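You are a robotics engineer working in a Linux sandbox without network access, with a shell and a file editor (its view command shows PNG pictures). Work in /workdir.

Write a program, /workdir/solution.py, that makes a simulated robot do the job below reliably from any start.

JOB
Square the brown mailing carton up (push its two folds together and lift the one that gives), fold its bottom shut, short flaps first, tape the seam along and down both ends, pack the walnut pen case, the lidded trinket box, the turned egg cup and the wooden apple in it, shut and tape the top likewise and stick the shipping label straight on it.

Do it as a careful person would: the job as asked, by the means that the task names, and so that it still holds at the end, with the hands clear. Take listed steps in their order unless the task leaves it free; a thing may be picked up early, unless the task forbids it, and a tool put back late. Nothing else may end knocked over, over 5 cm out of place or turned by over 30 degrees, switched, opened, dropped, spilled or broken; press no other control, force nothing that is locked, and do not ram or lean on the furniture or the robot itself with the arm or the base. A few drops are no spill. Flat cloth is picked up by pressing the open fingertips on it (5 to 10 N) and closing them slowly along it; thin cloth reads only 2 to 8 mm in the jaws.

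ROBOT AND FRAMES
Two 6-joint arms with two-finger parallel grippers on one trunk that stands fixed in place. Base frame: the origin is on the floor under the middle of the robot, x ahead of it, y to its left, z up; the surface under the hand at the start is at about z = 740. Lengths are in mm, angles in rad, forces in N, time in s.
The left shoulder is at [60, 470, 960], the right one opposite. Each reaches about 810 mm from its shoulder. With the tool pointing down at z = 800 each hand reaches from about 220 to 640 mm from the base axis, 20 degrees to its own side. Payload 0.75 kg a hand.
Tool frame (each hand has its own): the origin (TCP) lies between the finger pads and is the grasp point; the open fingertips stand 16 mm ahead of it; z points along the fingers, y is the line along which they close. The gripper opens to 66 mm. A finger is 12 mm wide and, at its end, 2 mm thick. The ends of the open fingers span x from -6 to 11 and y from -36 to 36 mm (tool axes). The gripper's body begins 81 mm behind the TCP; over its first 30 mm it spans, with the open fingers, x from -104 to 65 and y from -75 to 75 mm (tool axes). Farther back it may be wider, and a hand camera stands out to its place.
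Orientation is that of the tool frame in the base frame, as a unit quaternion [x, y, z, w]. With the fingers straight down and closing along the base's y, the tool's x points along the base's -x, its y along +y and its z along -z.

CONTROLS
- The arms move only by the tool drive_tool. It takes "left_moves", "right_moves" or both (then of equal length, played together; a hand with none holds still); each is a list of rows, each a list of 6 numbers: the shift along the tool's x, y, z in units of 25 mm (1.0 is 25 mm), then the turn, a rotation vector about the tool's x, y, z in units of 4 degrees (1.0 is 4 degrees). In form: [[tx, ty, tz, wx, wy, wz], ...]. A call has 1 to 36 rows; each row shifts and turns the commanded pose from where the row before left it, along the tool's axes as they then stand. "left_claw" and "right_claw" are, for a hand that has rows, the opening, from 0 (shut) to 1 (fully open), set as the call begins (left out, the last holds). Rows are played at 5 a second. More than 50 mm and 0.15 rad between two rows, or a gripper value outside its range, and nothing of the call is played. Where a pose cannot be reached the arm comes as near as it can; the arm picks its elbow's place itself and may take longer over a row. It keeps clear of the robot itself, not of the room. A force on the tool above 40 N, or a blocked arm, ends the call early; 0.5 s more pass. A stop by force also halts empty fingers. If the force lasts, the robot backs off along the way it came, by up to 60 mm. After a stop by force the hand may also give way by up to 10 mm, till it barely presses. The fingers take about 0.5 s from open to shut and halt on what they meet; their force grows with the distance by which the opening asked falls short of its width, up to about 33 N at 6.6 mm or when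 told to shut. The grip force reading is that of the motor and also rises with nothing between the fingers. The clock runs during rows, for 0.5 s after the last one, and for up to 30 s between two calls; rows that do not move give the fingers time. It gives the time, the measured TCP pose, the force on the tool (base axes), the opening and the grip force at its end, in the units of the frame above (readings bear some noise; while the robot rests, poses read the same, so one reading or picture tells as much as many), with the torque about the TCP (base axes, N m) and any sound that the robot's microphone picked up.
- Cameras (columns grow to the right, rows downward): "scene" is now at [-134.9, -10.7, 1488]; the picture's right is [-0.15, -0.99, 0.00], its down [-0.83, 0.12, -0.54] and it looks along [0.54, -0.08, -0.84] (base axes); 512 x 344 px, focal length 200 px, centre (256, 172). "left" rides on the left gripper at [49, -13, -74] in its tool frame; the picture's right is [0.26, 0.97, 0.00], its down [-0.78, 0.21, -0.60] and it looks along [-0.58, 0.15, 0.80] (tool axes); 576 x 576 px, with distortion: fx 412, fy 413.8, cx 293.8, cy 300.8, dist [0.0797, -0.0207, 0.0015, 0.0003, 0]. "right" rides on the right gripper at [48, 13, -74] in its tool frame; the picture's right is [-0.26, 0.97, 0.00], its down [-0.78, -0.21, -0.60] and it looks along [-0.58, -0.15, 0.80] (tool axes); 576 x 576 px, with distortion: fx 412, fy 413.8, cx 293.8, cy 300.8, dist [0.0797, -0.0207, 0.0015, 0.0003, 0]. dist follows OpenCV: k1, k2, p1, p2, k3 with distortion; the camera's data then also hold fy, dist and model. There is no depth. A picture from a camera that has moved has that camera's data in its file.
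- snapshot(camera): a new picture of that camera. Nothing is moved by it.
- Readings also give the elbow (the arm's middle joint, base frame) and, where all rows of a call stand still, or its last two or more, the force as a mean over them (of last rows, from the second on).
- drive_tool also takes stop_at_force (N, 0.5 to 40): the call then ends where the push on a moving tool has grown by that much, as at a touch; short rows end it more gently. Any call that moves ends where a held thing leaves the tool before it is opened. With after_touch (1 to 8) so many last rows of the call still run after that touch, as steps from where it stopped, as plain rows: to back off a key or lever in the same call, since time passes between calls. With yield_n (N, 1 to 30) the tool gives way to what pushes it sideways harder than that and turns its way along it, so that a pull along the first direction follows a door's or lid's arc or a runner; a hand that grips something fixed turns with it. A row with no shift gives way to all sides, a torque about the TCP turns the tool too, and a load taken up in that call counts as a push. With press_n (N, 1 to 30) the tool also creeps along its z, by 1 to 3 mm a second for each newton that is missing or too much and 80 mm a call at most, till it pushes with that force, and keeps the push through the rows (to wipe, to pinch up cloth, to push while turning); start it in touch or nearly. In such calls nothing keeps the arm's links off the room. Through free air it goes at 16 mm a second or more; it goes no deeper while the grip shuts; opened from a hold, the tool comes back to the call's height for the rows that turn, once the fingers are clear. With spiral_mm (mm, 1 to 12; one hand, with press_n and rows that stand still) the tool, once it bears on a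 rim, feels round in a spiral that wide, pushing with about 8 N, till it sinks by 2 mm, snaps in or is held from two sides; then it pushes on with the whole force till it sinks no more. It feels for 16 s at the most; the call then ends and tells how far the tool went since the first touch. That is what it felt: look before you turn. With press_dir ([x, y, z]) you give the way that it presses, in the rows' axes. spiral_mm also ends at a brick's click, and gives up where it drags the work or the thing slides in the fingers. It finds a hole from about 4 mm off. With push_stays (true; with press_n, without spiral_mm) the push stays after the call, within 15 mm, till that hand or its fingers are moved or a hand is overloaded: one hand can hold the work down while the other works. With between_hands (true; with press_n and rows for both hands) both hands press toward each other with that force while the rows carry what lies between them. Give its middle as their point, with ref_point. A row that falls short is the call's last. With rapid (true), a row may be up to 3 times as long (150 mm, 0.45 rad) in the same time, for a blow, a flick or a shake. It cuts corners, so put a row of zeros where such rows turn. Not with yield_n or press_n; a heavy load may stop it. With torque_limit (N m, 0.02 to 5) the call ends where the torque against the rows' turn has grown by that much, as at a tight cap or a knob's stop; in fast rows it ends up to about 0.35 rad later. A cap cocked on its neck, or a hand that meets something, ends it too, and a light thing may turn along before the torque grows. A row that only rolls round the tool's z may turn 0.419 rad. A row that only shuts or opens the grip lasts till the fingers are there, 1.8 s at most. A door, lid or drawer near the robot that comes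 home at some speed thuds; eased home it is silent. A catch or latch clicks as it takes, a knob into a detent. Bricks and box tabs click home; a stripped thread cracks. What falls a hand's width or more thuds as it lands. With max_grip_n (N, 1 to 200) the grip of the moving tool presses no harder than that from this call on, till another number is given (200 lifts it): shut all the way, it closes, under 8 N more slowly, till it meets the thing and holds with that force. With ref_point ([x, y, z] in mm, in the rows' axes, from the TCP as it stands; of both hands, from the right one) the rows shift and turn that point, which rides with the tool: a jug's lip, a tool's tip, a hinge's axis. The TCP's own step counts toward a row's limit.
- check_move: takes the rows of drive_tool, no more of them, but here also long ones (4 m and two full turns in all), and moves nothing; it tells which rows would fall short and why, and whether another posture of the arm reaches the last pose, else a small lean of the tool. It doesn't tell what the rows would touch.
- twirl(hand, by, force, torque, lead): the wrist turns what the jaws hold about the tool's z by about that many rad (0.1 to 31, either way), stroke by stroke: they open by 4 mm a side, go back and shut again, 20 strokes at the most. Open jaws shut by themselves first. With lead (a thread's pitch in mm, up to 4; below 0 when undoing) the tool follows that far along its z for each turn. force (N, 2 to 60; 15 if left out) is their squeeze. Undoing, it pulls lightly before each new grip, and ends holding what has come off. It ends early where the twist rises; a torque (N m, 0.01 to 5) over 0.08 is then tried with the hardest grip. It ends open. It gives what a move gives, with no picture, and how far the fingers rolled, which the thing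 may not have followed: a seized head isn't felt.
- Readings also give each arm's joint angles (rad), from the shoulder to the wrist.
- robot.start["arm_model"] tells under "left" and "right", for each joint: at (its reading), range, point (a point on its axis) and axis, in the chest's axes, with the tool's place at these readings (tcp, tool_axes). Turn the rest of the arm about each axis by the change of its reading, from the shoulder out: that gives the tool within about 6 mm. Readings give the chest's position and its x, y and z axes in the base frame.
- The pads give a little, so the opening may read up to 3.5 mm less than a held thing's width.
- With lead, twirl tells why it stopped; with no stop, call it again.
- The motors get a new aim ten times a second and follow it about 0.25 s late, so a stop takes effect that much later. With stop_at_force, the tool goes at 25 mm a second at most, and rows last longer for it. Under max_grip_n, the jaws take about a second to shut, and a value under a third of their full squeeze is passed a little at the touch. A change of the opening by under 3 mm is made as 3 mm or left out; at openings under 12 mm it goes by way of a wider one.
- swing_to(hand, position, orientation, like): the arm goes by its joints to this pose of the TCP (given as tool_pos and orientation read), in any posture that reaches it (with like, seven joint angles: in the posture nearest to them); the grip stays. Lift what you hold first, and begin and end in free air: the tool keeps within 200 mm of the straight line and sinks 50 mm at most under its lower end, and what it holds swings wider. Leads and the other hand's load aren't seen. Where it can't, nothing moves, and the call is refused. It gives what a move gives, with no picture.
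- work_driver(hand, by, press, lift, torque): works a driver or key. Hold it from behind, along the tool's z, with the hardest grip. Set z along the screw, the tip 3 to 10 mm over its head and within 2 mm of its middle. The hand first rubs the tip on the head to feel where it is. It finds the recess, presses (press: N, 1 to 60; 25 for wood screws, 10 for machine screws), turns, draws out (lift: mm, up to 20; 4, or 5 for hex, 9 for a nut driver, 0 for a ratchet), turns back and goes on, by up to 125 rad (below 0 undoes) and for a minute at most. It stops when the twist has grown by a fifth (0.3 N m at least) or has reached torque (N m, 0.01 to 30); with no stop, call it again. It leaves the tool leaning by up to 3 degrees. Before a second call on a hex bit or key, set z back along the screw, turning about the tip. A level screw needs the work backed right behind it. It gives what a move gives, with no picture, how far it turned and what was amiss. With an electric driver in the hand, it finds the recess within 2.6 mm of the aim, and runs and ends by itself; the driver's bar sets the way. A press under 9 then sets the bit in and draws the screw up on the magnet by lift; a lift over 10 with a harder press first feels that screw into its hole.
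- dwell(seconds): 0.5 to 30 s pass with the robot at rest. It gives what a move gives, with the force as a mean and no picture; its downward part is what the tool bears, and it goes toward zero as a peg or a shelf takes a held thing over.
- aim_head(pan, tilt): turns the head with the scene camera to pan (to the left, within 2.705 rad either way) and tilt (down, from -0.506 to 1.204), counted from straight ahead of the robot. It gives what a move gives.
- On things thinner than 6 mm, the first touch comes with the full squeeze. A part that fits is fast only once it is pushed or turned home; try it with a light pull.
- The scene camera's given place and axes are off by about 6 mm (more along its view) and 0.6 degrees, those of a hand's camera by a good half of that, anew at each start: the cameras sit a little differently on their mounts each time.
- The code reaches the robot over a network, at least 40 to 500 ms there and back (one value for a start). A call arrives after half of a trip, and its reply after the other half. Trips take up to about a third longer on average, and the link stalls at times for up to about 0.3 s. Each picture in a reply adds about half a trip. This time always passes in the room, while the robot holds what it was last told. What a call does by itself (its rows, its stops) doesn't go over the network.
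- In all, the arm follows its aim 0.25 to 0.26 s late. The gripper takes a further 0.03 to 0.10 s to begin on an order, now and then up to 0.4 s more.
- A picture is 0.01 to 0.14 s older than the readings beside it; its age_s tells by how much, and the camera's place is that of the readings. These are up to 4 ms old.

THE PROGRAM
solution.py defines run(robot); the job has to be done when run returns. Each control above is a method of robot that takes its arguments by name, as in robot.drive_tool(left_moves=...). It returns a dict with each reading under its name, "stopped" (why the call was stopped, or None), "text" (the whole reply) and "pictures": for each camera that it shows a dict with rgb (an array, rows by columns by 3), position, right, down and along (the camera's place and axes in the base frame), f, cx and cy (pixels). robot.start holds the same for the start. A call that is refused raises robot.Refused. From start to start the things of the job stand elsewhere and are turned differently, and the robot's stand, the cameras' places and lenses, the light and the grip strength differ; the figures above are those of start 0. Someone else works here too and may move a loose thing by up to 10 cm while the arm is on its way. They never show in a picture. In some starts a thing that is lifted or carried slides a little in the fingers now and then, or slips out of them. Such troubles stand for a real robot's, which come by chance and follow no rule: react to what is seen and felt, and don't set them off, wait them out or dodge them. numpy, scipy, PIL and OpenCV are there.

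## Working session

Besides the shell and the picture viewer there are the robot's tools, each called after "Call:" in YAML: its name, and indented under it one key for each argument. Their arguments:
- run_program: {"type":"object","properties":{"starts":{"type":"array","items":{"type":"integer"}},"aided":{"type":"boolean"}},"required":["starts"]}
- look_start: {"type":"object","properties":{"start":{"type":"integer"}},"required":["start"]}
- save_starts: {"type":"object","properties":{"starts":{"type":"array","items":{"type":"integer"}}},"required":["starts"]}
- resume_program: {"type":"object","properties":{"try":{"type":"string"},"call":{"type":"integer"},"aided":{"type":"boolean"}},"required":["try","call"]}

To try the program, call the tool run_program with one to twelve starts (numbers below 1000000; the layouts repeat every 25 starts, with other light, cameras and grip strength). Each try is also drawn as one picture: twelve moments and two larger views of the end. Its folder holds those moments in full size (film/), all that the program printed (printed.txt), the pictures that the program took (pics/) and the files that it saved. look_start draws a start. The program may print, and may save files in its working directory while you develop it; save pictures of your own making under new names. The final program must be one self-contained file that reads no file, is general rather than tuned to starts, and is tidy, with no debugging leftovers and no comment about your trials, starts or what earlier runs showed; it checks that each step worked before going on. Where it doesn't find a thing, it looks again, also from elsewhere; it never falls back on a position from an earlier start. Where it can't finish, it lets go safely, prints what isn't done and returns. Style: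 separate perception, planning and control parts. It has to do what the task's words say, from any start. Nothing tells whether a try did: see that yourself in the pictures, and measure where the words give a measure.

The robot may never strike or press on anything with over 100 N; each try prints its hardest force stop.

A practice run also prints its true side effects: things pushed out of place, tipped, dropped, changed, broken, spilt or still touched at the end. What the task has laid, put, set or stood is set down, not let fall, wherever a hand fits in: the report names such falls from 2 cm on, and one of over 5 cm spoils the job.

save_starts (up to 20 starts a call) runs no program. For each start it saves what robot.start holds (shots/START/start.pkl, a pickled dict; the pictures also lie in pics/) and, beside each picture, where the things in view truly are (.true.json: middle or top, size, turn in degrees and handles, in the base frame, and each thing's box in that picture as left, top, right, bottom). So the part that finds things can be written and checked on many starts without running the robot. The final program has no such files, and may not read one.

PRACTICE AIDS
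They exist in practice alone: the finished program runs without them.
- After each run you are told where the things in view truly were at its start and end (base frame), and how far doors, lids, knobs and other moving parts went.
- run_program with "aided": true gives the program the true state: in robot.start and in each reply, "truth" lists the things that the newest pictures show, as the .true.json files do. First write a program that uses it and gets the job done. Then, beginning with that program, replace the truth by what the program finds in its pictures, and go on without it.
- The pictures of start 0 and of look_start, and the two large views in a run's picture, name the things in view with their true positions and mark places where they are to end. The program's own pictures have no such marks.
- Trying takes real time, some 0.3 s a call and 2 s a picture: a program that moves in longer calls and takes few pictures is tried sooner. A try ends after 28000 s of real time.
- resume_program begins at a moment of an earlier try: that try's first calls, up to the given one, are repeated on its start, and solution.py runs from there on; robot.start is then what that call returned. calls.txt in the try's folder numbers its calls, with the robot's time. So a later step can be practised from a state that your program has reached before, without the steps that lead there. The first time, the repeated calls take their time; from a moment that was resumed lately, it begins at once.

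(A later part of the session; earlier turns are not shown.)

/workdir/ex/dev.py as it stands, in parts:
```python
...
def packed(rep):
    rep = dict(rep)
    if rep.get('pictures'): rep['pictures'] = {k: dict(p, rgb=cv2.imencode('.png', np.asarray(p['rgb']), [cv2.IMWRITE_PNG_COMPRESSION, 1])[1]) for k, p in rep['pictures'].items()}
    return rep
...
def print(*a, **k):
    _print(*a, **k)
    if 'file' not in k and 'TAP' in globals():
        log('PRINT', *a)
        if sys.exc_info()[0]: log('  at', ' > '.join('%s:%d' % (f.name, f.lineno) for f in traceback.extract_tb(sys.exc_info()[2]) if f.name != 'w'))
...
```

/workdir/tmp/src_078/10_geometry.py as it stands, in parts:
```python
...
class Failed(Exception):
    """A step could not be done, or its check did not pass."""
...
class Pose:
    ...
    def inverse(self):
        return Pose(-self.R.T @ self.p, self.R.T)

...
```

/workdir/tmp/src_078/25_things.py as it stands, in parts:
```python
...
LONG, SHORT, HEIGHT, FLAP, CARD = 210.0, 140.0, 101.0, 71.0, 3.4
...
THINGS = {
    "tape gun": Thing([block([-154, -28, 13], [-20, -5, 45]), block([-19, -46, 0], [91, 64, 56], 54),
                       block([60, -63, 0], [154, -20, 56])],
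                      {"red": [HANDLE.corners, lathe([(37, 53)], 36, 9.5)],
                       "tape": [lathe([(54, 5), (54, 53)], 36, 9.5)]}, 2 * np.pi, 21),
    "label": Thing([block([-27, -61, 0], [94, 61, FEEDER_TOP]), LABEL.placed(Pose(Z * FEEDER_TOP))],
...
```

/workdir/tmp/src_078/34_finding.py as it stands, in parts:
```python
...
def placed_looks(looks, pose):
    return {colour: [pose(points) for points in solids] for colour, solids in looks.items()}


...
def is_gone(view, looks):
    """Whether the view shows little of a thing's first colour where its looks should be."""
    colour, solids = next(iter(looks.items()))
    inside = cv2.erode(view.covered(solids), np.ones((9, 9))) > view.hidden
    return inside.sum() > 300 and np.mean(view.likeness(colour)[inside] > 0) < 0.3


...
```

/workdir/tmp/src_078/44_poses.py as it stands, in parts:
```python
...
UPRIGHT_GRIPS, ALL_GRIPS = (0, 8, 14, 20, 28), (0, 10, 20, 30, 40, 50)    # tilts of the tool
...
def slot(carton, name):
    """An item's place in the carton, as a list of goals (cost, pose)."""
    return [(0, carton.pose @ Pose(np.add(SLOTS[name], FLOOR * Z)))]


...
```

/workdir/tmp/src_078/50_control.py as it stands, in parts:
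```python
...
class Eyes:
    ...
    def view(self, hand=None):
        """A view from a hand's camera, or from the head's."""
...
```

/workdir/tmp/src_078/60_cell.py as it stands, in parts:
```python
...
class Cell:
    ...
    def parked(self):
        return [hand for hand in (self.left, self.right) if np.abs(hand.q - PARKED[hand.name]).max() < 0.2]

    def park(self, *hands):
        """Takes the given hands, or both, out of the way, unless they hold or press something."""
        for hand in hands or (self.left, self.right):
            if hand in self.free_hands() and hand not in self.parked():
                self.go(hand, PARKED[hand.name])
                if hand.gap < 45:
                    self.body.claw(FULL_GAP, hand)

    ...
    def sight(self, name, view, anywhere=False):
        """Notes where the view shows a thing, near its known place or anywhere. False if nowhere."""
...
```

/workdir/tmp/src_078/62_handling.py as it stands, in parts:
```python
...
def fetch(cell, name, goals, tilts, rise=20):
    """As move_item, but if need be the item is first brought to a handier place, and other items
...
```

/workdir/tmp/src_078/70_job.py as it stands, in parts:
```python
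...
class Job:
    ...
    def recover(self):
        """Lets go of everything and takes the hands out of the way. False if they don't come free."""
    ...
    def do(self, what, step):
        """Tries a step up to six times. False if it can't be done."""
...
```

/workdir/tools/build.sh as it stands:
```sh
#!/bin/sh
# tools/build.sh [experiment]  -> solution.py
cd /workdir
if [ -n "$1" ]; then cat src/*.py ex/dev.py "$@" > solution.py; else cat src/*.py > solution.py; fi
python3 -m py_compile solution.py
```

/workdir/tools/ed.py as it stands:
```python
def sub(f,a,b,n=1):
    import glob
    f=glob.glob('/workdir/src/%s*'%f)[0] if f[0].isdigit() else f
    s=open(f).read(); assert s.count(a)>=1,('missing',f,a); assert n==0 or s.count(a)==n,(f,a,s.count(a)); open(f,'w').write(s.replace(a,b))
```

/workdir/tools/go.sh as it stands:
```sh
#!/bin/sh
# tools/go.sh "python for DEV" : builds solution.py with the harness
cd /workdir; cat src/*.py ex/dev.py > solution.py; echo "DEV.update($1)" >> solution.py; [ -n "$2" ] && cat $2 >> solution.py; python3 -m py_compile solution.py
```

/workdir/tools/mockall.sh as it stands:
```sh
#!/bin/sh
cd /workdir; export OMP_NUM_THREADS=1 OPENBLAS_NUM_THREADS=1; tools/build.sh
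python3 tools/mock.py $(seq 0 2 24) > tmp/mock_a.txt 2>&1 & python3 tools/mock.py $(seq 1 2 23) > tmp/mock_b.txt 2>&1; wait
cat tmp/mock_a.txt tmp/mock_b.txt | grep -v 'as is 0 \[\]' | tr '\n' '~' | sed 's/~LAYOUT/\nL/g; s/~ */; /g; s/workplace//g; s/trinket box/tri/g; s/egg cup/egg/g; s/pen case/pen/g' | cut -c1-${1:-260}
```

```bash
cd /workdir && cat src/66_taping.py
```

```text
# ======================================================================================
# The job: tape and label
# ======================================================================================


class TapeRun:
    """One strip of tape, laid by the right hand with the gun while the left presses on the flaps.
    A stage of it is the roller's x and z in the carton's frame, and the rise of the gun's handle.
    The gun is heard to rip for every few centimetres that stick, and to snap where the tape parts."""

    OUT, TOP = END + ROLLER_RADIUS, LID + ROLLER_RADIUS

    def __init__(self, cell):
        self.cell, self.body, self.hand = cell, cell.body, cell.right
        cell.begin(cell.planner().taping(cell.carton))
        self.carton = cell.track()
        cell.has_slid(self.hand, 3)
        grip = self.hand.held[1].inverse()
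        if np.linalg.norm(grip(FINGERTIP * Z) - GUN_GRIP(FINGERTIP * Z)) > 10 or grip.apart(GUN_GRIP)[1] > 20 * DEG:
            raise Failed("the tape gun has slid in the fingers")
        self.way = cell.planner().taping(self.carton, grip)
        self.far_rise, self.near_rise, self.grip = self.way.detail
        self.ahead, self.across = -self.carton.pose.R[:, 0], self.carton.pose.R[:, 1]
        self.hand.point = self.hand.held[1](ROLLER)
        self.offset = np.zeros(3)    # what the roller's place reads more than it is felt to be
        self.snug = self.hand.gap

    @property
    def twist(self):
        """How far the gun has turned about the tool's z, its handle prying the fingers open."""
        hand, tool = self.hand, self.hand.pose
        torque = np.cross(tool.R @ hand.held[1](GUN_CENTRE), -hand.load * Z) - np.cross(tool.R @ hand.point, hand.push)
        return np.sign(torque @ tool.R[:, 2]) * 5 * DEG * np.clip(hand.gap - self.snug, 0, 4)

    @property
    def give(self):
        """How far the roller has yielded by that."""
        return self.hand.pose.R @ np.cross(self.twist * Z, self.hand.point) @ self.carton.pose.R

    @property
    def roller(self):
        return self.carton.pose.inverse()(self.hand.pose(self.hand.point)) + self.give - self.offset

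    def feel(self, at, axis=0, most=16):
        """Notes that the face on which the roller is pressed puts it at that place on the axis."""
        offset = self.offset[axis] + self.roller[axis] - at
        if abs(offset) > most + 6 and self.cell.has_slid(self.hand, 22):
            raise Failed("the tape gun has slid in the fingers")
        self.offset[axis] = np.clip(offset, -most, most)

    def roll(self, stages, press=None):
        """Goes through stages, pressing the roller on with press. Returns what was heard."""
        mark = len(self.body.sounds)
        way = np.zeros(3) if press is None else unit(press) @ self.carton.pose.R
        for x, z, rise in stages:
            self.snug = min(self.snug, self.hand.gap)
            x, _, z = np.array([x, 0, z]) + self.offset - self.give * (1 - np.abs(way))
            pose = roller_pose(self.carton, x, z, rise - max(self.twist / DEG, 0)) @ self.grip
            self.hand.lean_in(12, 12, press)
            self.body.move({self.hand: pose}, 60, rows=2)
        return self.body.sounds[mark:]

    def ease(self, stage):
        """Goes to a stage with no push but what it takes to stay over the seam."""
        push = self.hand.push @ self.across * self.across
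        pose = roller_pose(self.carton, stage[0] + self.offset[0], *stage[1:]) @ self.grip
        self.body.move({self.hand: pose}, 50, rows=2, pushes={self.hand: push})

    def up_far_wall(self):
        out, rise, left = self.OUT, self.far_rise, self.cell.left
        self.body.press({left: left.push * [1, 1, 0] - 16 * Z}, 2)
        for force in (6, 8, 10):
            self.roll([(out + 10, 8, rise - 15), (out + 6, 6, rise), (out + 4, 4, rise)])
            self.roll([(out, 4, rise)], 0.6 * force * self.ahead)
            self.feel(out)
            self.roll([(out, 4, rise)], force * self.ahead)
            self.feel(out)
            if "rip" in self.roll([(out, z, rise) for z in (8, 19, 30)], force * self.ahead):
                return
            self.ease((out + 12, 25, rise))
        raise Failed("the tape doesn't catch")

    def over_far_edge(self):
        """Lifts the roller over the ends of the long flaps, on which it would hook."""
        out, top, rise = self.OUT, self.TOP, min(self.far_rise - 5, 142)
        self.roll([(out, 38, rise), (out, 45, rise)], 5.5 * self.ahead)
        self.roll([(out, 46, 128)], 1.5 * self.ahead)
        self.feel(out)
        for x in (92, 82):
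            self.ease((out + 3, top + 14, 112))
            self.roll([(out - 8, top + 14, 104), (x, top + 13, 96), (x, top + 9, 92)])
            self.roll([(x, top, 90)], -4 * Z)
            self.roll([(x - 4, top, 90)], -8 * Z)
            if self.roller[0] < 100 and self.roller[2] > top - 8:
                return
        raise Failed("the roller doesn't get over the edge")

    def along_seam(self):
        body, left, force = self.body, self.cell.left, 9.5
        body.move({left: left.aim.shifted(30 * Z)}, 40, pushes={left: 0 * Z})
        aside = self.cell.planner().holding_aside(self.carton)
        self.cell.begin(aside)
        body.move({left: aside[1]}, 40)
        body.press({left: -18 * Z}, 4)
        self.roll([(85, self.TOP, 78), (82, self.TOP, 68), (68, self.TOP, 68)], -force * Z)
        for x, rise in zip(range(38, -91, -32), (68, 68, 68, 64, 58)):
            self.feel(self.TOP, 2, 8)
            force += 1.5 * ("rip" not in self.roll([(x, self.TOP, rise)], -force * Z))
            if force > 13 or self.roller[0] > x + 20:
                raise Failed("the roller doesn't run along the seam")

    def at_near_wall(self, z, off=0):
        return -self.OUT - off, z, near_wall_rise(self.near_rise, z)

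    def over_near_edge(self):
        """Rolls on till the roller is felt to drop, and brings it to the wall below the edge."""
        level = self.roller[2]
        for x in range(-100, -150, -7):
            self.roll([(x, self.TOP - 1, 44)], -5.5 * Z)
            if x < -105 and self.roller[2] < level - 7:
                break
        self.offset = X * min(x + self.offset[0] + self.OUT - 6, 0)
        self.ease(self.at_near_wall(45, 4))
        self.roll([self.at_near_wall(43, 3)])
        self.roll([self.at_near_wall(41)], -2.5 * self.ahead)

    def down_near_wall(self):
        """Rolls down, never back, as the pull of the tape keeps the gun from twisting."""
        z, force, heard = 41, 4.8, ""
        while z > 3:
            self.feel(-self.OUT)
            z = max(min(z - 6.5, self.roller[2] - 3), 3)
            heard += self.roll([self.at_near_wall(z)], -force * self.ahead)
            force = min(force + 1.4 * ("rip" not in heard and z < 30), 8)

    def cut(self):
        """Tilts the blade into the tape."""
        cut = any(self.roll([(-self.OUT, z, angle)], -force * self.ahead).endswith("snap")
                  for z, force in ((4, 3.5), (16, 5), (28, 6)) for angle in (41, 49, 56, 62, 68))
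        self.body.move({self.hand: self.way[-1]}, 30, pushes={self.hand: 0 * Z})
        if not cut:
            raise Failed("the blade doesn't cut the tape")

    def lay(self):
        """Lays the strip. False if it has parted on the way."""
        body, left = self.body, self.cell.left
        self.up_far_wall()
        body.sounds = ""
        self.over_far_edge()
        self.along_seam()
        self.over_near_edge()
        whole = "snap" not in body.sounds
        self.down_near_wall()
        self.cut()
        self.hand.point = np.zeros(3)
        body.move({self.hand: self.way[-1].shifted(60 * Z)}, 50)
        body.press({left: 0 * Z}, 2)
        body.move({left: left.retreat(90)})
        return whole


def check_tape(cell):
    """Looks at the seam from both ends. Glare may hide the tape on top from one of them. The roller
    can be pressed harder on the far end, so a near end that is still bare is to become the far one."""
    cell.park()
    carton, seam, ends = cell.track(), [], []
    for end, hand in ((-1, cell.left), (1, cell.right)):
        outward, across = end * carton.pose.R[:, 0], carton.pose.R[:, 1]
        directions = [outward + up * Z + side * across for up in (1.0, 1.5) for side in (0, -0.4, 0.4)]
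        view = cell.look_at([hand], carton.pose([end * (END - 15), 0, LID]), 280, directions) or cell.eyes.view()
        cell.park(hand)
        seam.append(taped_share(view, carton, [[x, 0, LID] for x in range(-95, 100, 10)]))
        ends.append(taped_share(view, carton, [[end * END, 0, z] for z in range(16, 44, 5)]))
    if ends[0] < 0.7 <= ends[1]:
        cell.carton = carton.reversed()
    if min(max(seam), *ends) < 0.7:
        raise Failed("the tape isn't on all of the seam")


def take_label(cell):
    """Peels the label off its feeder, and holds it over the carton."""
    body = cell.body
    cell.park()
    cell.track()
    cell.seek(["label"])
    hand, (way,) = cell.approach("label", lambda: [cell.planner(["label"]).peeling(cell.things["label"], cell.carton)])
    body.settle(hand)
    body.arrive(hand, way[1], 40)
    body.claw(0, hand)
    body.move({hand: way[2]}, 20)
    body.move({hand: way[3]}, 40)
    hand.held, pose = ("peeled label", way.detail.inverse()), cell.things["label"]
    cell.begin(cell.planner().stickings(hand.arm, way.detail, cell.carton)[0][1])
    left_behind = find_on_table(cell.eyes.view(), THINGS["label"].looks, 2 * np.pi, pose)
    if left_behind and left_behind.apart(pose)[0] < 12:
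        hand.held = None
        raise Failed("the fingers missed the label")


def stick_label(cell):
    """Lays the label along the seam, and lets go of it once the other hand presses on its far end."""
    body, hand = cell.body, cell.left if cell.left.held else cell.right
    if not hand.held:
        return
    plans = cell.planner().stickings(hand.arm, hand.held[1].inverse(), cell.track())
    if not plans:
        raise Failed("there is no room or reach to lay the label")
    _, lay, press = plans[0]
    cell.begin(lay)
    body.settle(hand)
    body.move({hand: lay[1:-1]}, 20)
    cell.label, hand.held = lay.detail, None
    body.settle(hand)
    presser = cell.begin(press)
    dab(body, presser, press[1])
    body.claw(lay.gap, hand)
    body.move({hand: hand.aim.shifted(lay.detail.R @ [-25, 0, 2])}, 15)
    body.move({hand: hand.retreat(70)})
    body.move({presser: press[0]}, 30, pushes={presser: 0 * Z})


def dab(body, hand, pose):
    """Presses the fingertips down at pose."""
    body.move({hand: pose.shifted(24 * Z)}, 60)
    body.move({hand: pose.shifted(2 * Z)}, 30)
    body.bear_down(hand, 6)


def smooth_label(cell):
    """Looks where the label lies, presses all of it down, and checks that it is straight."""
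    body = cell.body
    for look in (True, False):
        cell.park()
        view = cell.look_at(cell.free_hands(), cell.label.p, 260, [Z, Z - 0.4 * X, Z - X]) or cell.eyes.view()
        seen = find_on_table(view, {"white": [LABEL.corners + (cell.label.p[2] - TABLE) * Z]}, np.pi,
                             on_table(*cell.label.p[:2], cell.label.yaw))
        if not seen:
            raise Failed("the label isn't on the carton")
        cell.label = Pose([*seen.p[:2], cell.label.p[2]], seen.R)
        if look:
            way = cell.planner().smoothing(cell.label)
            hand = cell.alone(way)
            for pose in way[1:]:
                dab(body, hand, pose)
                body.move({hand: pose.shifted(24 * Z)}, 30, pushes={hand: 0 * Z})
            body.move({hand: hand.retreat(80)})
    cell.park()
    if abs(wrap(cell.label.yaw - cell.carton.pose.yaw, np.pi)) > 8 * DEG:
        raise Failed("the label is askew")
```

```bash
cd /workdir && cat src/34_finding.py; cat ex/dev.py
```

```text
# ======================================================================================
# Perception: finding things
# ======================================================================================

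WORK_AREA = np.array([[120.0, -850.0], [760.0, 520.0]])


def placed_looks(looks, pose):
    return {colour: [pose(points) for points in solids] for colour, solids in looks.items()}


def mean_under(image, mask):
    """The image's mean under the mask, for each place of that."""
    return cv2.matchTemplate(image, np.float32(mask / max(mask.sum(), 1)), cv2.TM_CCORR)


def search(view, looks, guess, yaws, area, avoid, least_seen=0.6):
    """Yields, best first, the poses at which looks match the picture, and how well (up to 1). They
    differ from guess by a shift within area and a turn about the vertical by one of yaws. What
    is hidden doesn't count against a pose, as long as the share least_seen is in view."""
    points = guess(np.concatenate(sum(looks.values(), [])))
    z, extent = points[:, 2].mean(), np.linalg.norm(points - guess.p, axis=1).max()
    cell = np.clip(extent / 30, 2.0, 5.0)
    half = int((1.5 * extent + 20) / cell)
    low, high = np.array(area[0]) - half * cell, np.array(area[1]) + half * cell
    blocked, seen = view.from_above(avoid, z, low, high, cell)
    seen = np.float32(seen & (blocked == 0))
    layers = {colour: seen * view.from_above(np.clip(2 * view.likeness(colour), -1, 1), z, low, high, cell)[0]
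              for colour in looks}
    rim, matches = np.ones((2 * int(9 / cell) + 1,) * 2, np.uint8), []
    for yaw in yaws:
        match = 0
        for colour, solids in placed_looks(looks, Pose(guess.p, rz(yaw) @ guess.R)).items():
            rays = [points - view.pose.p for points in solids]
            shadows = [view.pose.p + ray * (z - view.pose.p[2]) / np.minimum(ray[:, 2:], -1) for ray in rays]
            inside = filled((2 * half + 1,) * 2, [(s - guess.p)[:, 1::-1] / cell + half for s in shadows])
            around = cv2.dilate(inside, rim, iterations=2) - cv2.dilate(inside, np.ones((3, 3)))
            within, without = (mean_under(layers[colour], mask)
                               / np.maximum(mean_under(seen, mask), least_seen) ** 0.7 for mask in (inside, around))
            match += np.minimum((within - without) / 2, np.minimum(within, -without) + 0.25) / len(looks)
        matches.append(match)
    best, turns = np.max(matches, axis=0), np.argmax(matches, axis=0)
    while best.max() > -1:
        peak = np.unravel_index(best.argmax(), best.shape)
        yield Pose([*(area[0] + cell * np.array(peak)), guess.p[2]], rz(yaws[turns[peak]]) @ guess.R), best[peak]
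        cv2.circle(best, (int(peak[1]), int(peak[0])), int(extent / cell), -1.0, -1)


def fit_outlines(views, model, start, spread, slack, others=()):
    """Fits the numbers x, of which model(x) gives looks, to the views. slack (mm) is how far
    the first guess may be off; others are solids whose neighbourhood is left out. Returns x,
    its uncertainty, and the share of the expected outline that was found in place."""
    start, avoid = np.r_[start, 0.0], [view.covered(others) for view in views]
    images, x = [{colour: view.likeness(colour) for colour in model(start[:-1])} for view in views], start
    for reach in (slack, slack / 2, slack / 4, 0):
        looks, outlines = model(x[:-1]), []
        middle = np.concatenate(sum(looks.values(), [])).mean(axis=0)
        for view, image, mask in zip(views, images, avoid):
            pixels = reach * view.focal[0] / np.linalg.norm(middle - view.pose.p) + (4 if view.hand else 2)
            noise = max(pixels / 4, 1.5 if view.hand else 0.5)
            outlines += [(Outline(view, solids, mask).snap(image[colour], pixels), colour, noise)
                         for colour, solids in looks.items()]

        def misses(x):    # the last number is how much the head's blur shrinks an outline
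            looks = model(x[:-1])
            return np.concatenate([(o.misses(looks[colour]) - x[-1] * (o.view.hand is None)) / noise
                                   for o, colour, noise in outlines])

        x, error = robust_fit(misses, x, [*spread, 1.0], 1.0, start, rounds=3)
    expected = sum(outline.expected for outline, _, _ in outlines)
    return x[:-1], error[:-1], np.sum(np.abs(misses(x)) < 2) / max(expected, 8)


def near(pose, distance):
    return pose.p[:2] + [[-distance], [distance]]


def find_on_table(view, looks, symmetry, guess=None, others=(), facing=0.0):
    """The pose of something that stands on the table, or None. It is sought near guess, if
    that is given, else all over the table, turned by at most a right angle from facing."""

    def fitted(pose):
        x, error, found = fit_outlines([view], lambda x: placed_looks(looks, on_table(*x)), [*pose.p[:2], pose.yaw],
                                       [15, 15, 0.15 if symmetry else 1e-6], 8, others)
        return (on_table(*x), found) if found > 0.3 and max(error[:2]) < 5 else (pose, 0.0)

    step, avoid, finds = 6 * DEG * bool(symmetry), view.covered(others), [(0.0, None)]
    if guess is None:
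        guess, area, steps, least_seen = on_table(450, -150, facing), WORK_AREA, np.arange(-15, 15), 0.8
    else:
        unmoved, found = fitted(guess)
        if found > 0.6:
            return unmoved
        area, steps, least_seen = near(guess, 130), np.arange(-8, 9), 0.4
    for rough, match in itertools.islice(search(view, looks, guess, np.unique(steps * step), area, avoid, least_seen), 6):
        if match > 0.2:
            pose, match = next(search(view, looks, rough, np.unique(np.arange(-2, 3) * step / 2), near(rough, 20),
                                      avoid, least_seen), (rough, 0))
            pose, found = fitted(pose)
            finds.append((match + found / 2, pose))
    merit, pose = max(finds, key=lambda find: find[0])
    return pose if merit > (1.05 if area is WORK_AREA else 0.8) else None


def is_gone(view, looks):
    """Whether the view shows little of a thing's first colour where its looks should be."""
    colour, solids = next(iter(looks.items()))
    inside = cv2.erode(view.covered(solids), np.ones((9, 9))) > view.hidden
    return inside.sum() > 300 and np.mean(view.likeness(colour)[inside] > 0) < 0.3


def fit_held(views, looks, tool, held, others=()):
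    """The pose on the tool of a thing that may have slid or turned between the fingers, or None."""

    def changed(x):
        return (held @ Pose([x[0], 0, x[1]])).turned(x[2] * Y, FINGERTIP * Z)

    fits = []
    for slides, turns in (([0], range(-32, 33, 8)), (range(-20, 111, 20), range(-104, 57, 8))):
        fits += [fit_outlines(views, lambda x: placed_looks(looks, tool @ changed(x)), [slid, sunk, turned * DEG],
                              [10, 12, 0.25], 6, others) for slid in slides for sunk in (0, -12) for turned in turns]
        x, error, found = max(fits, key=lambda fit: fit[2])
        if found > 0.6:
            break
    return changed(x) if found > 0.34 and max(error[:2]) < 3 else None


def fit_carton(views, carton, others=(), loose=(), slack=16.0):
    """The carton as the views show it, near the given one, or None. Of its flaps, the loose
    ones may stand at other angles, and so may its walls as long as neither end is shut."""

    def changed(x):
        flaps = carton.flaps.copy()
        flaps[0, list(loose)] = x[4:]
        return Carton(Pose([*x[:2], carton.pose.p[2]], rz(x[2]) @ carton.pose.R), x[3], flaps).resting()

    start = np.r_[carton.pose.p[:2], 0, carton.lean, carton.flaps[0, list(loose)]]
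    shears = carton.lean > 2 * FLAT_LEAN and carton.flaps[:, 0].max() < 80 * DEG
    spread = [slack, slack, 0.15, 0.008 * slack if shears else 1e-6] + [0.3] * len(loose)

    def fit(start):
        return fit_outlines(views, lambda x: {"card": list(changed(x).boxes())}, start, spread, slack, others)

    best = fit(start)
    for k in range(4, len(start)):
        other = max((fit(np.r_[best[0][:k], angle * DEG, best[0][k + 1:]]) for angle in range(88, -89, -22)),
                    key=lambda each: each[2])
        best = other if other[2] > best[2] + 0.025 else best
    x, error, found = best
    return changed(x) if found > 0.55 and max(error[:2]) < 4 else None


def find_carton(view, shapes, others=()):
    """The carton, shaped and resting like one of the given ones but up to a hand's length from it."""
    best, top = None, 0.4
    for carton in shapes:
        pose, match = next(search(view, {"card": list(carton.placed(Pose()).boxes())}, carton.pose,
                                  np.arange(-8, 9) * 5 * DEG, near(carton.pose, 150), view.covered(others)), (None, 0))
        if match > top:
            best, top = carton.placed(pose), match
    return best


def find_table(view):
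    """The corners (x, y) of the blue table top."""
    low, cell = np.array([100.0, -1000.0]), 8.0
    layer, seen = view.from_above(view.likeness("table"), TABLE, low, [900, 700], cell)
    blue = cv2.morphologyEx(((layer > 0) & seen).astype(np.uint8), cv2.MORPH_OPEN, np.ones((3, 3)))
    count, labels, stats, _ = cv2.connectedComponentsWithStats(blue)
    large = [k for k in range(1, count) if stats[k, cv2.CC_STAT_AREA] > 0.15 * stats[1:, cv2.CC_STAT_AREA].max()]
    if not large:
        raise Failed("the table isn't to be seen")
    return cv2.boxPoints(cv2.minAreaRect((low + cell * np.argwhere(np.isin(labels, large))).astype(np.float32)))


def taped_share(view, carton, points):
    """The share of those points on the carton's seam that the view shows to be more orange or
    more shiny than the card on both sides. Points that it doesn't show are taken on trust."""
    pixels = view.project(carton.pose(np.array(points)[:, None] + np.outer([-9, 9, -46, 46], Y)))
    seen = np.all(view.holds(pixels) & (view.sample(view.hidden, pixels) == 0), axis=1)
    warmth, brightness = (view.sample(image, pixels) for image in (view.warmth, view.brightness))
    shine = np.maximum(brightness[:, :2] / brightness[:, 2:].mean(axis=1, keepdims=True) - 1, 0)
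    return np.mean(((warmth[:, :2] + 0.3 * shine).min(axis=1) > warmth[:, 2:].mean(axis=1) + 0.025) | ~seen)


# ---------------------------------------------------------------- development harness
import pickle, os, sys, json, time, glob, traceback
np.set_printoptions(precision=1, suppress=True, linewidth=220)
DEV = dict(src=None, call=0, stop=None, last=None, quiet=False)
class _P(pickle.Pickler):
    def persistent_id(s, o):
        if isinstance(o, Tap): return 'TAP'
        return o.__name__ if isinstance(o, type) and globals().get(o.__name__) is o else None
class _U(pickle.Unpickler):
    def persistent_load(s, n): return globals()[n]
def dump(o, path):
    with open(path, 'wb') as f: _P(f).dump(o)
def undump(path): return _U(open(path, 'rb')).load()
def rundir(k):
    a, _, b = str(k).partition('_'); return glob.glob('/workdir/runs/%03d_start%s' % (int(a), b or '*'))[0]
def chain(k):
    """[(folder, first own call, last call used)] from the oldest on"""
    out, upto = [], 10 ** 9
    while k is not None:
        d = rundir(k); m = json.load(open(d + '/parent.json')); out.insert(0, (d, m['call'], upto)); k, upto = m['src'], min(upto, m['call'])
    return out
def records(k):
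    R = {}
    for d, a, b in chain(k):
        with open(d + '/rec.pkl', 'rb') as f:
            while True:
                try: r = pickle.load(f)
                except Exception: break
                if r[0] <= b: R[r[0]] = r[1:]
    return R
def packed(rep):
    rep = dict(rep)
    if rep.get('pictures'): rep['pictures'] = {k: dict(p, rgb=cv2.imencode('.png', np.asarray(p['rgb']), [cv2.IMWRITE_PNG_COMPRESSION, 1])[1]) for k, p in rep['pictures'].items()}
    return rep
def unpacked(rep):
    rep = dict(rep)
    if rep.get('pictures'): rep['pictures'] = {k: dict(p, rgb=cv2.imdecode(p['rgb'], 1)) for k, p in rep['pictures'].items()}
    return rep
class Ended(BaseException): pass
LOGF = None
def log(*a):
    global LOGF
    if DEV['quiet']: return
    LOGF = LOGF or open('log.txt', 'w')
    print(TAP.n, *a, file=LOGF, flush=True)
class Tap:
    def __init__(s, robot, rec):
        s.r, s.rec, s.n, s.T, s.t, s.W = robot, rec, 0, {}, 0, Pose(); s.Refused = robot.Refused
        s.start = unpacked(rec[0][2]) if rec else robot.start; s.f = open('rec.pkl', 'wb'); s.note(s.start); s.warned = 0
        if not rec: pickle.dump((0, 'start', {}, packed(s.start)), s.f)
    def note(s, rep):
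        s.t = rep.get('time', s.t)
        for t in rep.get('truth') or []: s.T[t['name'].replace('brown mailing carton', 'c').strip()] = dict(t, n=s.n)
    def __getattr__(s, k):
        if k.startswith('__'): raise AttributeError(k)
        def f(**a):
            if s.n < DEV['call']:
                s.n += 1; name, args, rep = s.rec[s.n]
                same = name == k and set(args) == set(a) and all(np.shape(a[x]) == np.shape(args[x]) and (isinstance(a[x], str) or np.allclose(a[x], args[x], atol=.02)) for x in a)
                if not same:
                    print('REPLAY DIVERGES at', s.n, name, k); raise Ended
                if isinstance(rep, str): raise s.Refused(rep)
                rep = unpacked(rep)
            else:
                if DEV['stop'] and s.n >= DEV['stop']: raise Ended
                try: rep = getattr(s.r, k)(**a)
                except s.Refused as e:
                    s.n += DEV.get('refused_counts', 1); log('REFUSED', k, e); pickle.dump((s.n, k, a, str(e)), s.f); raise
                s.n += 1; pickle.dump((s.n, k, a, packed(rep)), s.f); s.f.flush()
            s.note(rep)
            if rep.get('stopped'): log('STOP', rep['stopped'])
            elif k != 'snapshot':
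                for l in rep.get('text', '').split('\n'):
                    if l and 'joints allow' not in l and 'stops so far' not in l and not l.startswith(('time', 'left_', 'right_', 'chest', 'head pan')): log('TEXT', l[:160])
            else: log('snap', a['camera'], angles())
            return rep
        return f
def angles():
    return ' '.join('%s=%.0f' % (''.join(w[0] for w in k.split()[1:]), t['now']) for k, t in sorted(TAP.T.items()) if 'now' in t and k[:2] == 'c ' and t['n'] == TAP.n)
def where():
    f, out = sys._getframe(2), []
    while f and len(out) < 2:
        if f.f_code.co_name not in ('follow', 'move', 'press', 'w', 'travel', 'go', 'alone', '<listcomp>', '<dictcomp>', '<genexpr>', '<lambda>'): out.append('%s:%d' % (f.f_code.co_name, f.f_lineno))
        f = f.f_back
    return '<'.join(out)
def wrap_(cls, name, after):
    old = getattr(cls, name) if cls else globals()[name]
    def w(*a, **k):
        t = time.process_time()
        try: r = old(*a, **k)
        except Failed as e:
            after(e, time.process_time() - t, *a, **k); raise
        after(r, time.process_time() - t, *a, **k); return r
    setattr(cls, name, w) if cls else globals().__setitem__(name, w)
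def _follow(r, t, b, paths, *a, **k):
    log('t%.0f' % TAP.t, where(), *['| %s %s lag %s F %s push %s gap %.1f' % (h.name[0], h.pose(h.point), h.lag, np.round(h.force).astype(int), h.push, h.gap) for h in paths])
TRUE = {'tape gun': 'red tape gun', 'label': 'shipping label', 'trinket box': 'lidded trinket box', 'apple': 'wooden apple', 'pen case': 'walnut pen case', 'egg cup': 'turned egg cup'}
def _sight(r, t, c, name, view, *a, **k):
    T = TAP.T.get(TRUE[name]); P = c.things.get(name); e = ''
    if T and P and r is True:
        Q = TAP.W @ Pose(T['centre'], rz((T['yaw'] + 90 * (name == 'label')) * DEG)); s = THINGS[name].symmetry
        e = 'err %s %.1f age %d' % ((P.p - Q.p)[:2], wrap(P.yaw - Q.yaw, s) / DEG if s else 0, TAP.n - T['n'])
    log('SIGHT', name, view.hand, r, P and P.p[:2], P and round(P.yaw / DEG), e, '%.1fs' % t)
def carton_error(c):
    mine = np.array([b.pose.p for b in c.blocks()[::3]]); e = []
    for k in ('c', 'c right wall', 'c back wall', 'c left wall'):
        T = TAP.T.get(k)
        if T and T['n'] >= TAP.n - 3:
            d = mine - TAP.W(T['centre']); e.append(d[np.linalg.norm(d, axis=1).argmin()])
    T = TAP.T.get('c')
    return 'err %s spread %.1f yaw %.1f' % (np.mean(e, 0), np.abs(e - np.mean(e, 0)).max(), wrap(c.pose.yaw - TAP.W.yaw - T['yaw'] * DEG, np.pi) / DEG) if e and T else ''
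def _track(r, t, c, *h, **k):
    if isinstance(r, Failed): return log('TRACK FAILED', where())
    log('TRACK', where(), r.pose.p, 'yaw %.1f lean %.1f' % (r.pose.yaw / DEG, r.lean / DEG), np.round(r.flaps[0] / DEG), carton_error(r), '%.1fs' % t)
def _cal(r, t, c):
    if isinstance(r, Failed): return
    T = TAP.T.get('c')
    if T: TAP.W = c.carton.place @ on_table(*T['centre'][:2], T['yaw'] * DEG).inverse()
    log('CAL', c.carton.place.p, c.carton.pose.yaw / DEG, 'W', TAP.W([400, -150, 740]) - [400, -150, 740], TAP.W.yaw / DEG, c.eyes.head_error.p, c.table.tolist(), '%.1fs' % t)
    for h in c.body.hands.values(): log('CAL', h.name, h.arm.errors[:6] / DEG, h.arm.errors[6:9])
wrap_(Body, 'follow', _follow); wrap_(Cell, 'sight', _sight); wrap_(Cell, 'track', _track); wrap_(Cell, 'calibrate', _cal)
wrap_(None, 'calibrate', lambda r, t, *a: log('CALMISS', np.round(r[1], 1).tolist()))
wrap_(None, 'plan_workplace', lambda r, t, *a: log('WORKPLACE', r if isinstance(r, Failed) else ([(p.p[:2], round(p.yaw / DEG)) for p in r[0]], r[2]), '%.1fs' % t))
wrap_(Planner, 'way', lambda r, t, p, what, *a, **k: where().count('ways:') or not what or log('WAY', what, r if isinstance(r, Failed) else 'room %.0f cost %.0f %s' % (r.room, r.cost, r.arm.name)))
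wrap_(Planner, 'moving', lambda r, t, *a, **k: log('MOVING', r and [(w.arm.name, round(w.room), w.detail.p[:2], round(np.arccos(-w[1].R[2, 2]) / DEG)) for w in r], '%.1fs' % t))
wrap_(None, 'is_gone', lambda r, t, *a: log('GONE', r))
wrap_(None, 'smooth_label', lambda r, t, c: log('LABEL', r, c.label and (c.carton.pose.inverse() @ c.label).p, c.label and (c.label.yaw - c.carton.pose.yaw) / DEG))
wrap_(None, 'fit_held', lambda r, t, v, l, tool, held, *a: log('HELD', r and (r.p - held.p, turn_vector(r.R @ held.R.T) / DEG), '%.1fs' % t))
_print = print
def print(*a, **k):
    _print(*a, **k)
    if 'file' not in k and 'TAP' in globals():
        log('PRINT', *a)
        if sys.exc_info()[0]: log('  at', ' > '.join('%s:%d' % (f.name, f.lineno) for f in traceback.extract_tb(sys.exc_info()[2]) if f.name != 'w'))
def run(robot):
    global TAP, JOB
    rec = records(DEV['src']) if DEV['src'] else None
    json.dump(dict(src=DEV['src'], call=DEV['call']), open('parent.json', 'w'))
    TAP = Tap(robot, rec); first = 0
    cks = sorted((int(f.split('_')[-1][:-4]), f) for d, a, b in (chain(DEV['src']) if rec else []) for f in glob.glob(d + '/ck_*.pkl') if a <= int(f.split('_')[-1][:-4]) <= min(b, DEV.get('frm', DEV['call'])))
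    if cks:
        TAP.n = cks[-1][0]; what, JOB, TAP.T, TAP.W, TAP.t = undump(cks[-1][1]); first = [w for w, _ in JOB.steps()].index(what)
        new = Job(TAP)
        for get in (lambda j: j, lambda j: j.cell, lambda j: j.cell.body, lambda j: j.cell.left, lambda j: j.cell.right, lambda j: j.cell.eyes):
            for k, v in vars(get(new)).items(): vars(get(JOB)).setdefault(k, v)
    else: JOB = Job(TAP)
    steps = JOB.steps()
    try:
        for i in range(first, len(steps)):
            what, step = steps[i]
            if TAP.n >= DEV['call']: dump((what, JOB, TAP.T, TAP.W, TAP.t), 'ck_%02d_%04d.pkl' % (i, TAP.n))
            log('STEP', i, what, 't%.0f' % TAP.t)
            if not JOB.do(what, step):
                print('Not done from', what, 'call', TAP.n); return
            if what == DEV['last']: break
    except Ended: pass
    print('ended at call', TAP.n)
_recover = Job.recover
def recover(job, *a):
    DEV['tries'] = DEV.get('tries', 0) - 1
    print('failed at call', TAP.n)
    if DEV['tries'] < 0: raise Ended
    return _recover(job, *a)
Job.recover = recover
```

```bash
cd /workdir && cat src/50_control.py
```

```text
# ======================================================================================
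# Control
# ======================================================================================

MOST_GIVE = 6.6 * DEG    # with a joint much farther from its command, the robot takes the arm for blocked


class Hand:
    """What one arm has been told, and what it has read."""

    def __init__(self, name):
        self.name, self.arm = name, Arm(name)
        self.motor = self.read = self.force = self.gap = None
        self.sent = None             # the commanded pose, as the robot counts it
        self.goal = None             # the joint angles wanted, as motor readings
        self.sense = np.zeros(6)     # the way each joint moved last
        self.trim = np.zeros(6)      # correction learnt at the present goal
        self.bias = np.zeros(6)      # the part of such corrections that holds everywhere
        self.push = np.zeros(3)      # force that the tool is to exert
        self.point = np.zeros(3)     # where on the tool it does so
        self.load = 0.0              # how much of the tape gun's weight (N) it bears
        self.held = None             # the name of the thing that it holds, and its pose on the tool

    @property
    def q(self):
        return self.goal + self.arm.offsets

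    @property
    def aim(self):
        return self.arm.tool(self.q)

    @property
    def pose(self):
        return self.arm.tool(self.motor + self.arm.offsets)

    @property
    def carried(self):
        return THINGS[self.held[0]].blocks_at(self.held[1]) if self.held else []

    def balls(self, carried=()):
        return arm_balls(self.arm, self.motor + self.arm.offsets, hand_balls(self.gap, carried))

    def restart(self):
        """Takes the measured pose for the commanded one, as the robot does after a stop."""
        self.sent, self.goal = self.read, self.motor.copy()
        self.sense, self.trim, self.push = np.zeros(6), self.bias, np.zeros(3)

    @property
    def lag(self):
        return self.aim(self.point) - self.pose(self.point)

    def retreat(self, by, rise=0):
        """The pose that far back along the fingers and higher by rise, or as nearly so as the arm reaches."""
        poses = (self.aim.backed(back * by).shifted(up * by * Z)
                 for back, up in ((1, rise / by), (1, 0), (0.7, 0), (0.4, 0.4), (0, 0.7), (0.4, 0), (0, 0.3)))
        return next((pose for pose in poses if self.arm.spare(self.arm.joints(pose, self.q)) > 0), self.aim)

    def lean_in(self, sideways, upright, press=None):
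        """Adds the push that makes up for the tool's lag, up to the given forces. Along press,
        if that is given, the push is just that."""
        free = np.eye(3) if press is None else np.eye(3) - np.outer(unit(press), unit(press))
        values, ways = np.linalg.eigh(self.arm.stiffness(self.q, self.aim(self.point)))
        stiffness = ways * np.minimum(values, 0.8) @ ways.T
        push = free @ (self.push + 0.8 * stiffness @ free @ self.lag)
        push[:2] *= min(1, sideways / (np.linalg.norm(push[:2]) + 1e-9))
        push[2] = np.clip(push[2], -upright, upright)
        self.push = push if press is None else push + press

    def row(self, q, push=None):
        """The row that leads to true joint angles q, ahead of friction, push and load."""
        goal = q - self.arm.offsets
        step = goal - self.goal
        self.sense = np.clip(self.sense + step / (0.15 * DEG), -1, 1)
        self.trim = self.bias + (self.trim - self.bias) * np.exp(-np.abs(step) / (6 * DEG))
        self.goal, tool = goal, self.arm.tool(q)
        if push is not None:
            self.push = np.array(push, float)
        torques = self.arm.torques(q, self.push, tool(self.point))
        if self.load:
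            torques += self.arm.torques(q, self.load * Z, tool(self.held[1](GUN_CENTRE)))
        ahead, give = self.trim - self.arm.friction_lag(q, self.sense), torques / JOINT_STIFFNESS
        share = np.min((MOST_GIVE - ahead * np.sign(give)) / np.maximum(np.abs(give), 1e-6))
        command = goal + ahead + min(share, 1) * give
        target = self.arm.tool(np.clip(command, *(JOINT_RANGE + [0.01, -0.01]).T))
        distance, angle = self.sent.apart(target)
        target = self.sent.toward(target, min(1, 49 / max(distance, 1e-6), 0.147 / max(angle, 1e-6)))
        change, self.sent = self.sent.inverse() @ target, target
        return [*map(float, change.p / 25), *map(float, turn_vector(change.R) / (4 * DEG))]


class Body:
    """Moves the arms along true poses. Raises Failed where the robot stops them."""

    def __init__(self, robot):
        self.robot, self.sounds = robot, ""
        self.hands = {name: Hand(name) for name in HANDS}
        self.left, self.right = self.hands["left"], self.hands["right"]
        self.take(robot.start)
        for hand in self.hands.values():
            hand.restart()

    def take(self, reply):
        self.reply = reply
        self.sounds += reply.get("heard") or ""
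        for name, hand in self.hands.items():
            hand.read = Pose(reply[f"{name}_tool_pos"],
                             Rotation.from_quat(reply[f"{name}_orientation"]).as_matrix())
            rough = np.delete(np.array(reply[f"{name}_joint angles"], float), 2)
            fine = hand.arm.joints(hand.read, rough)
            agree = fine is not None and np.max(np.abs(fine - rough)) < 0.008
            hand.motor = fine if agree else rough
            hand.force = np.array(reply[f"{name}_force"], float)
            hand.gap = reply[f"{name}_finger_gap"]

    def follow(self, paths, claws=None, pushes=None, **options):
        """Plays joint paths ({hand: one set of angles a row}) together. pushes gives, for a
        hand, the force to exert at each row."""
        count = max(len(path) for path in paths.values())
        for first in range(0, count, 36):
            call = dict(options)
            for hand, path in paths.items():
                force = (pushes or {}).get(hand, [None])
                call[f"{hand.name}_moves"] = [
                    hand.row(path[min(k, len(path) - 1)], force[min(k, len(force) - 1)])
                    for k in range(first, min(first + 36, count))]
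                if claws and hand in claws:
                    call[f"{hand.name}_claw"] = float(np.clip(claws[hand] / FULL_GAP, 0, 1))
            self.take(self.robot.drive_tool(**call))
            if self.reply["stopped"] or "out of reach" in self.reply["text"]:
                for hand in paths:
                    hand.restart()
                raise Failed(f"a move was stopped ({self.reply['stopped'] or 'out of reach'})")

    def travel(self, hand, corners, speed=170.0, gap=None):
        """Goes through sets of joint angles. Rows can't lead through a straight wrist, so that
        stretch is made by the joints."""
        legs = [[corners[0]]]
        for a, b in zip(corners, corners[1:]):
            if a[4] * b[4] < 0:
                before, after = np.clip((a[4] + np.sign(a[4]) * np.array([-0.2, 0.2])) / (a[4] - b[4]), 0, 1)
                legs[-1].append(a + (b - a) * before)
                legs.append([a + (b - a) * after])
            legs[-1].append(b)
        for leg in legs:
            if leg is not legs[0]:
                self.swing(hand, leg[0])
            self.follow({hand: joint_path(hand.arm, leg, speed)}, None if gap is None else {hand: gap})

    def swing(self, hand, q):
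        goal = q - hand.arm.offsets
        target = hand.arm.tool(goal)
        self.take(self.robot.swing_to(
            hand=hand.name, position=target.p.tolist(), like=np.insert(goal, 2, 0.0).tolist(),
            orientation=Rotation.from_matrix(target.R).as_quat().tolist()))
        sense = np.sign(goal - hand.goal)
        hand.restart()
        if self.reply["stopped"] or np.max(np.abs(hand.motor - goal)) > 0.2:
            raise Failed(f"the {hand.name} arm did not swing through")
        hand.sent, hand.goal, hand.sense = target, goal, sense

    def move(self, goals, speed=120.0, pushes=None, rows=1, **options):
        """Moves hands straight to poses ({hand: pose, or a list of poses}), together."""
        ways = {hand: [hand.aim] + (way if isinstance(way, list) else [way])
                for hand, way in goals.items()}
        paths = straight_paths({hand: (hand.arm, hand.q, way) for hand, way in ways.items()}, speed, rows)
        ramps = {hand: np.linspace(hand.push, force, len(paths[hand]) + 1)[1:]
                 for hand, force in (pushes or {}).items()}
        self.follow(paths, pushes=ramps, **options)

    def press(self, pushes, rows=3):
        """Changes the forces that hands exert ({hand: force}) where they stand."""
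        self.move({hand: hand.aim for hand in pushes}, pushes=pushes, rows=rows)

    def bear_down(self, hand, force):
        """Presses down with a hand that nearly touches, till it reads that much more force."""
        free = hand.force[2]
        for _ in range(7):
            missing = force - (hand.force[2] - free)
            if missing < 0.25 * force:
                return
            self.press({hand: hand.push - missing * Z})
        raise Failed("the fingers find nothing to press on")

    def trace(self, goals, step=9.0, most=(12, 12), extra=1, gaps=None, press=None, astray=np.inf):
        """As move, but step by step, pushing as hard as it takes to stay on the way, within
        most (sideways and upright, N), and with the force press if that is given. extra more
        steps are spent at the end. gaps gives a hand's openings along the way. It gives up where
        a hand lags by more than astray."""
        ways = {hand: (hand.arm, hand.q, [hand.aim] + (way if isinstance(way, list) else [way]))
                for hand, way in goals.items()}
        paths = straight_paths(ways, step / (2 * ROW_TIME), spin=0.06)
        count = len(next(iter(paths.values())))
        for k in range(0, count + 2 * extra, 2):
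            for hand in goals:
                hand.lean_in(*most, press)
            claws = {hand: np.interp((k + 2) / count, np.linspace(0, 1, len(each)), each)
                     for hand, each in (gaps or {}).items()}
            self.follow({hand: path[k:k + 2] or path[-1:] for hand, path in paths.items()}, claws)
            if any(np.linalg.norm(hand.lag * [0.6, 0.6, 1]) > astray for hand in goals):
                raise Failed("a hand is held up")

    def settle(self, *hands, within=1.2):
        """Corrects the command until the free-moving hands read where they should be."""
        for attempt in range(4):
            if attempt > 1 and any(np.linalg.norm(hand.lag) > 9 for hand in hands):
                raise Failed("a hand is held up")
            off = [hand for hand in hands if np.any(np.array(hand.pose.apart(hand.aim))
                                                    > [within, 0.6 * within * DEG])]
            if not off:
                break
            for hand in off:
                miss = hand.goal - hand.motor
                clear = np.abs(miss) > 0.08 * DEG
                gain = np.where(miss * hand.sense < 0, 0.4, 0.8) * clear    # less where a joint turns back
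                hand.sense = np.where(clear, np.sign(miss), hand.sense)
                hand.trim = np.clip(hand.trim + gain * miss, -3 * DEG, 3 * DEG)
            self.follow({hand: [hand.q] for hand in off})
        for hand in hands:
            hand.bias = np.clip(0.8 * hand.bias + 0.2 * hand.trim, -1.5 * DEG, 1.5 * DEG)

    def arrive(self, hand, pose, speed):
        """Moves a hand the last stretch to pose, on which its fingers are to meet nothing."""
        self.move({hand: pose}, speed)
        if hand.lag @ pose.R[:, 2] > 8:
            raise Failed("the fingers have met something")
        self.settle(hand)

    def claw(self, gap, *hands):
        self.follow({hand: [hand.q] * 4 for hand in hands}, dict.fromkeys(hands, gap))

    def wait(self, seconds):
        self.take(self.robot.dwell(seconds=seconds))

    def aim_head(self, pan, tilt):
        self.take(self.robot.aim_head(pan=pan, tilt=tilt))


class Eyes:
    """Takes pictures, corrected for what is known of each camera, with the robot masked out."""

    def __init__(self, body):
        self.body, self.gains, self.head_error = body, {}, Pose()

    def view(self, hand=None):
        """A view from a hand's camera, or from the head's."""
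        name = hand.name if hand else "scene"
        picture = self.body.robot.snapshot(camera=name)["pictures"][name]
        view = View(picture, hand and hand.name, hand and hand.motor.copy(), self.gains.get(name, 1.0))
        if hand:
            motor = hand.arm.joints(view.pose @ CAMERA_MOUNT[name].inverse(), hand.motor)
            if motor is not None and np.max(np.abs(motor - hand.motor)) < 0.03:
                view.motor = motor
            view.pose = camera_pose(hand.arm, view.motor)
            view.hide_fingers(view.pose @ hand.arm.mount.inverse(), hand.gap)
        else:
            view.pose = view.pose @ self.head_error
        for other in self.body.hands.values():
            if other is not hand:
                view.hide(other.balls())
        return view
```

```bash
cd /workdir && cat > tmp/e1.py <<'EOF'
import sys; sys.path.insert(0,'tools')
from ed import sub
sub('62','''    """Puts an item in its place in the carton."""
    if not fetch(cell, name, lambda: slot(cell.carton, name), UPRIGHT_GRIPS, 100):
        raise Failed(f"the {name} can't be brought to the carton")
    cell.packed[name] = cell.carton.pose.inverse() @ cell.things.pop(name)
''','''    """Puts an item in its place in the carton. If the hand's camera doesn't show it there, it is
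    looked for on the table. One that has slipped into the carton may stay as it lies."""
    pose = fetch(cell, name, lambda: slot(cell.carton, name), UPRIGHT_GRIPS, 100)
    hand = cell.left if cell.right in cell.parked() else cell.right
    if pose and is_gone(cell.eyes.view(hand), placed_looks(THINGS[name].looks, pose)):
        cell.park()
        cell.sight(name, cell.eyes.view(), anywhere=True)
    inside = cell.carton.pose.inverse() @ cell.things[name]
    if np.any(np.abs(inside.p[:2]) > [LONG / 2, SHORT / 2]):
        raise Failed(f"the {name} doesn't get into the carton")
    cell.packed[name] = inside
    del cell.things[name]
''')
sub('70','''    def attempt(self, what, act):''','''    def give_up(self):
        """Lets go of the label too."""
        for hand in (self.cell.left, self.cell.right):
            if hand.held and hand.held[0] == "peeled label":
                hand.held = None
                self.recover()

    def attempt(self, what, act):''')
sub('70','''        if not job.do(what, step):
            print("Not done''','''        if not job.do(what, step):
            job.give_up()
            print("Not done''')
EOF
python3 tmp/e1.py; tools/go.sh "tries=6"; time tools/mockall.sh 150
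```

```text
LAYOUT 0;  [(428, -185, -87)] ['tri', 'apple', 'pen', 'egg'] 5s; Traceback (most recent call last):; File "/workdir/tools/mock.py", line 92, in <modul
L 1;  [(409, -176, -87)] ['tri', 'apple', 'pen', 'egg'] 4s; Traceback (most recent call last):; File "/workdir/tools/mock.py", line 92, in <module>; t
real	0m15.735s
user	0m26.452s
sys	0m0.483s
```

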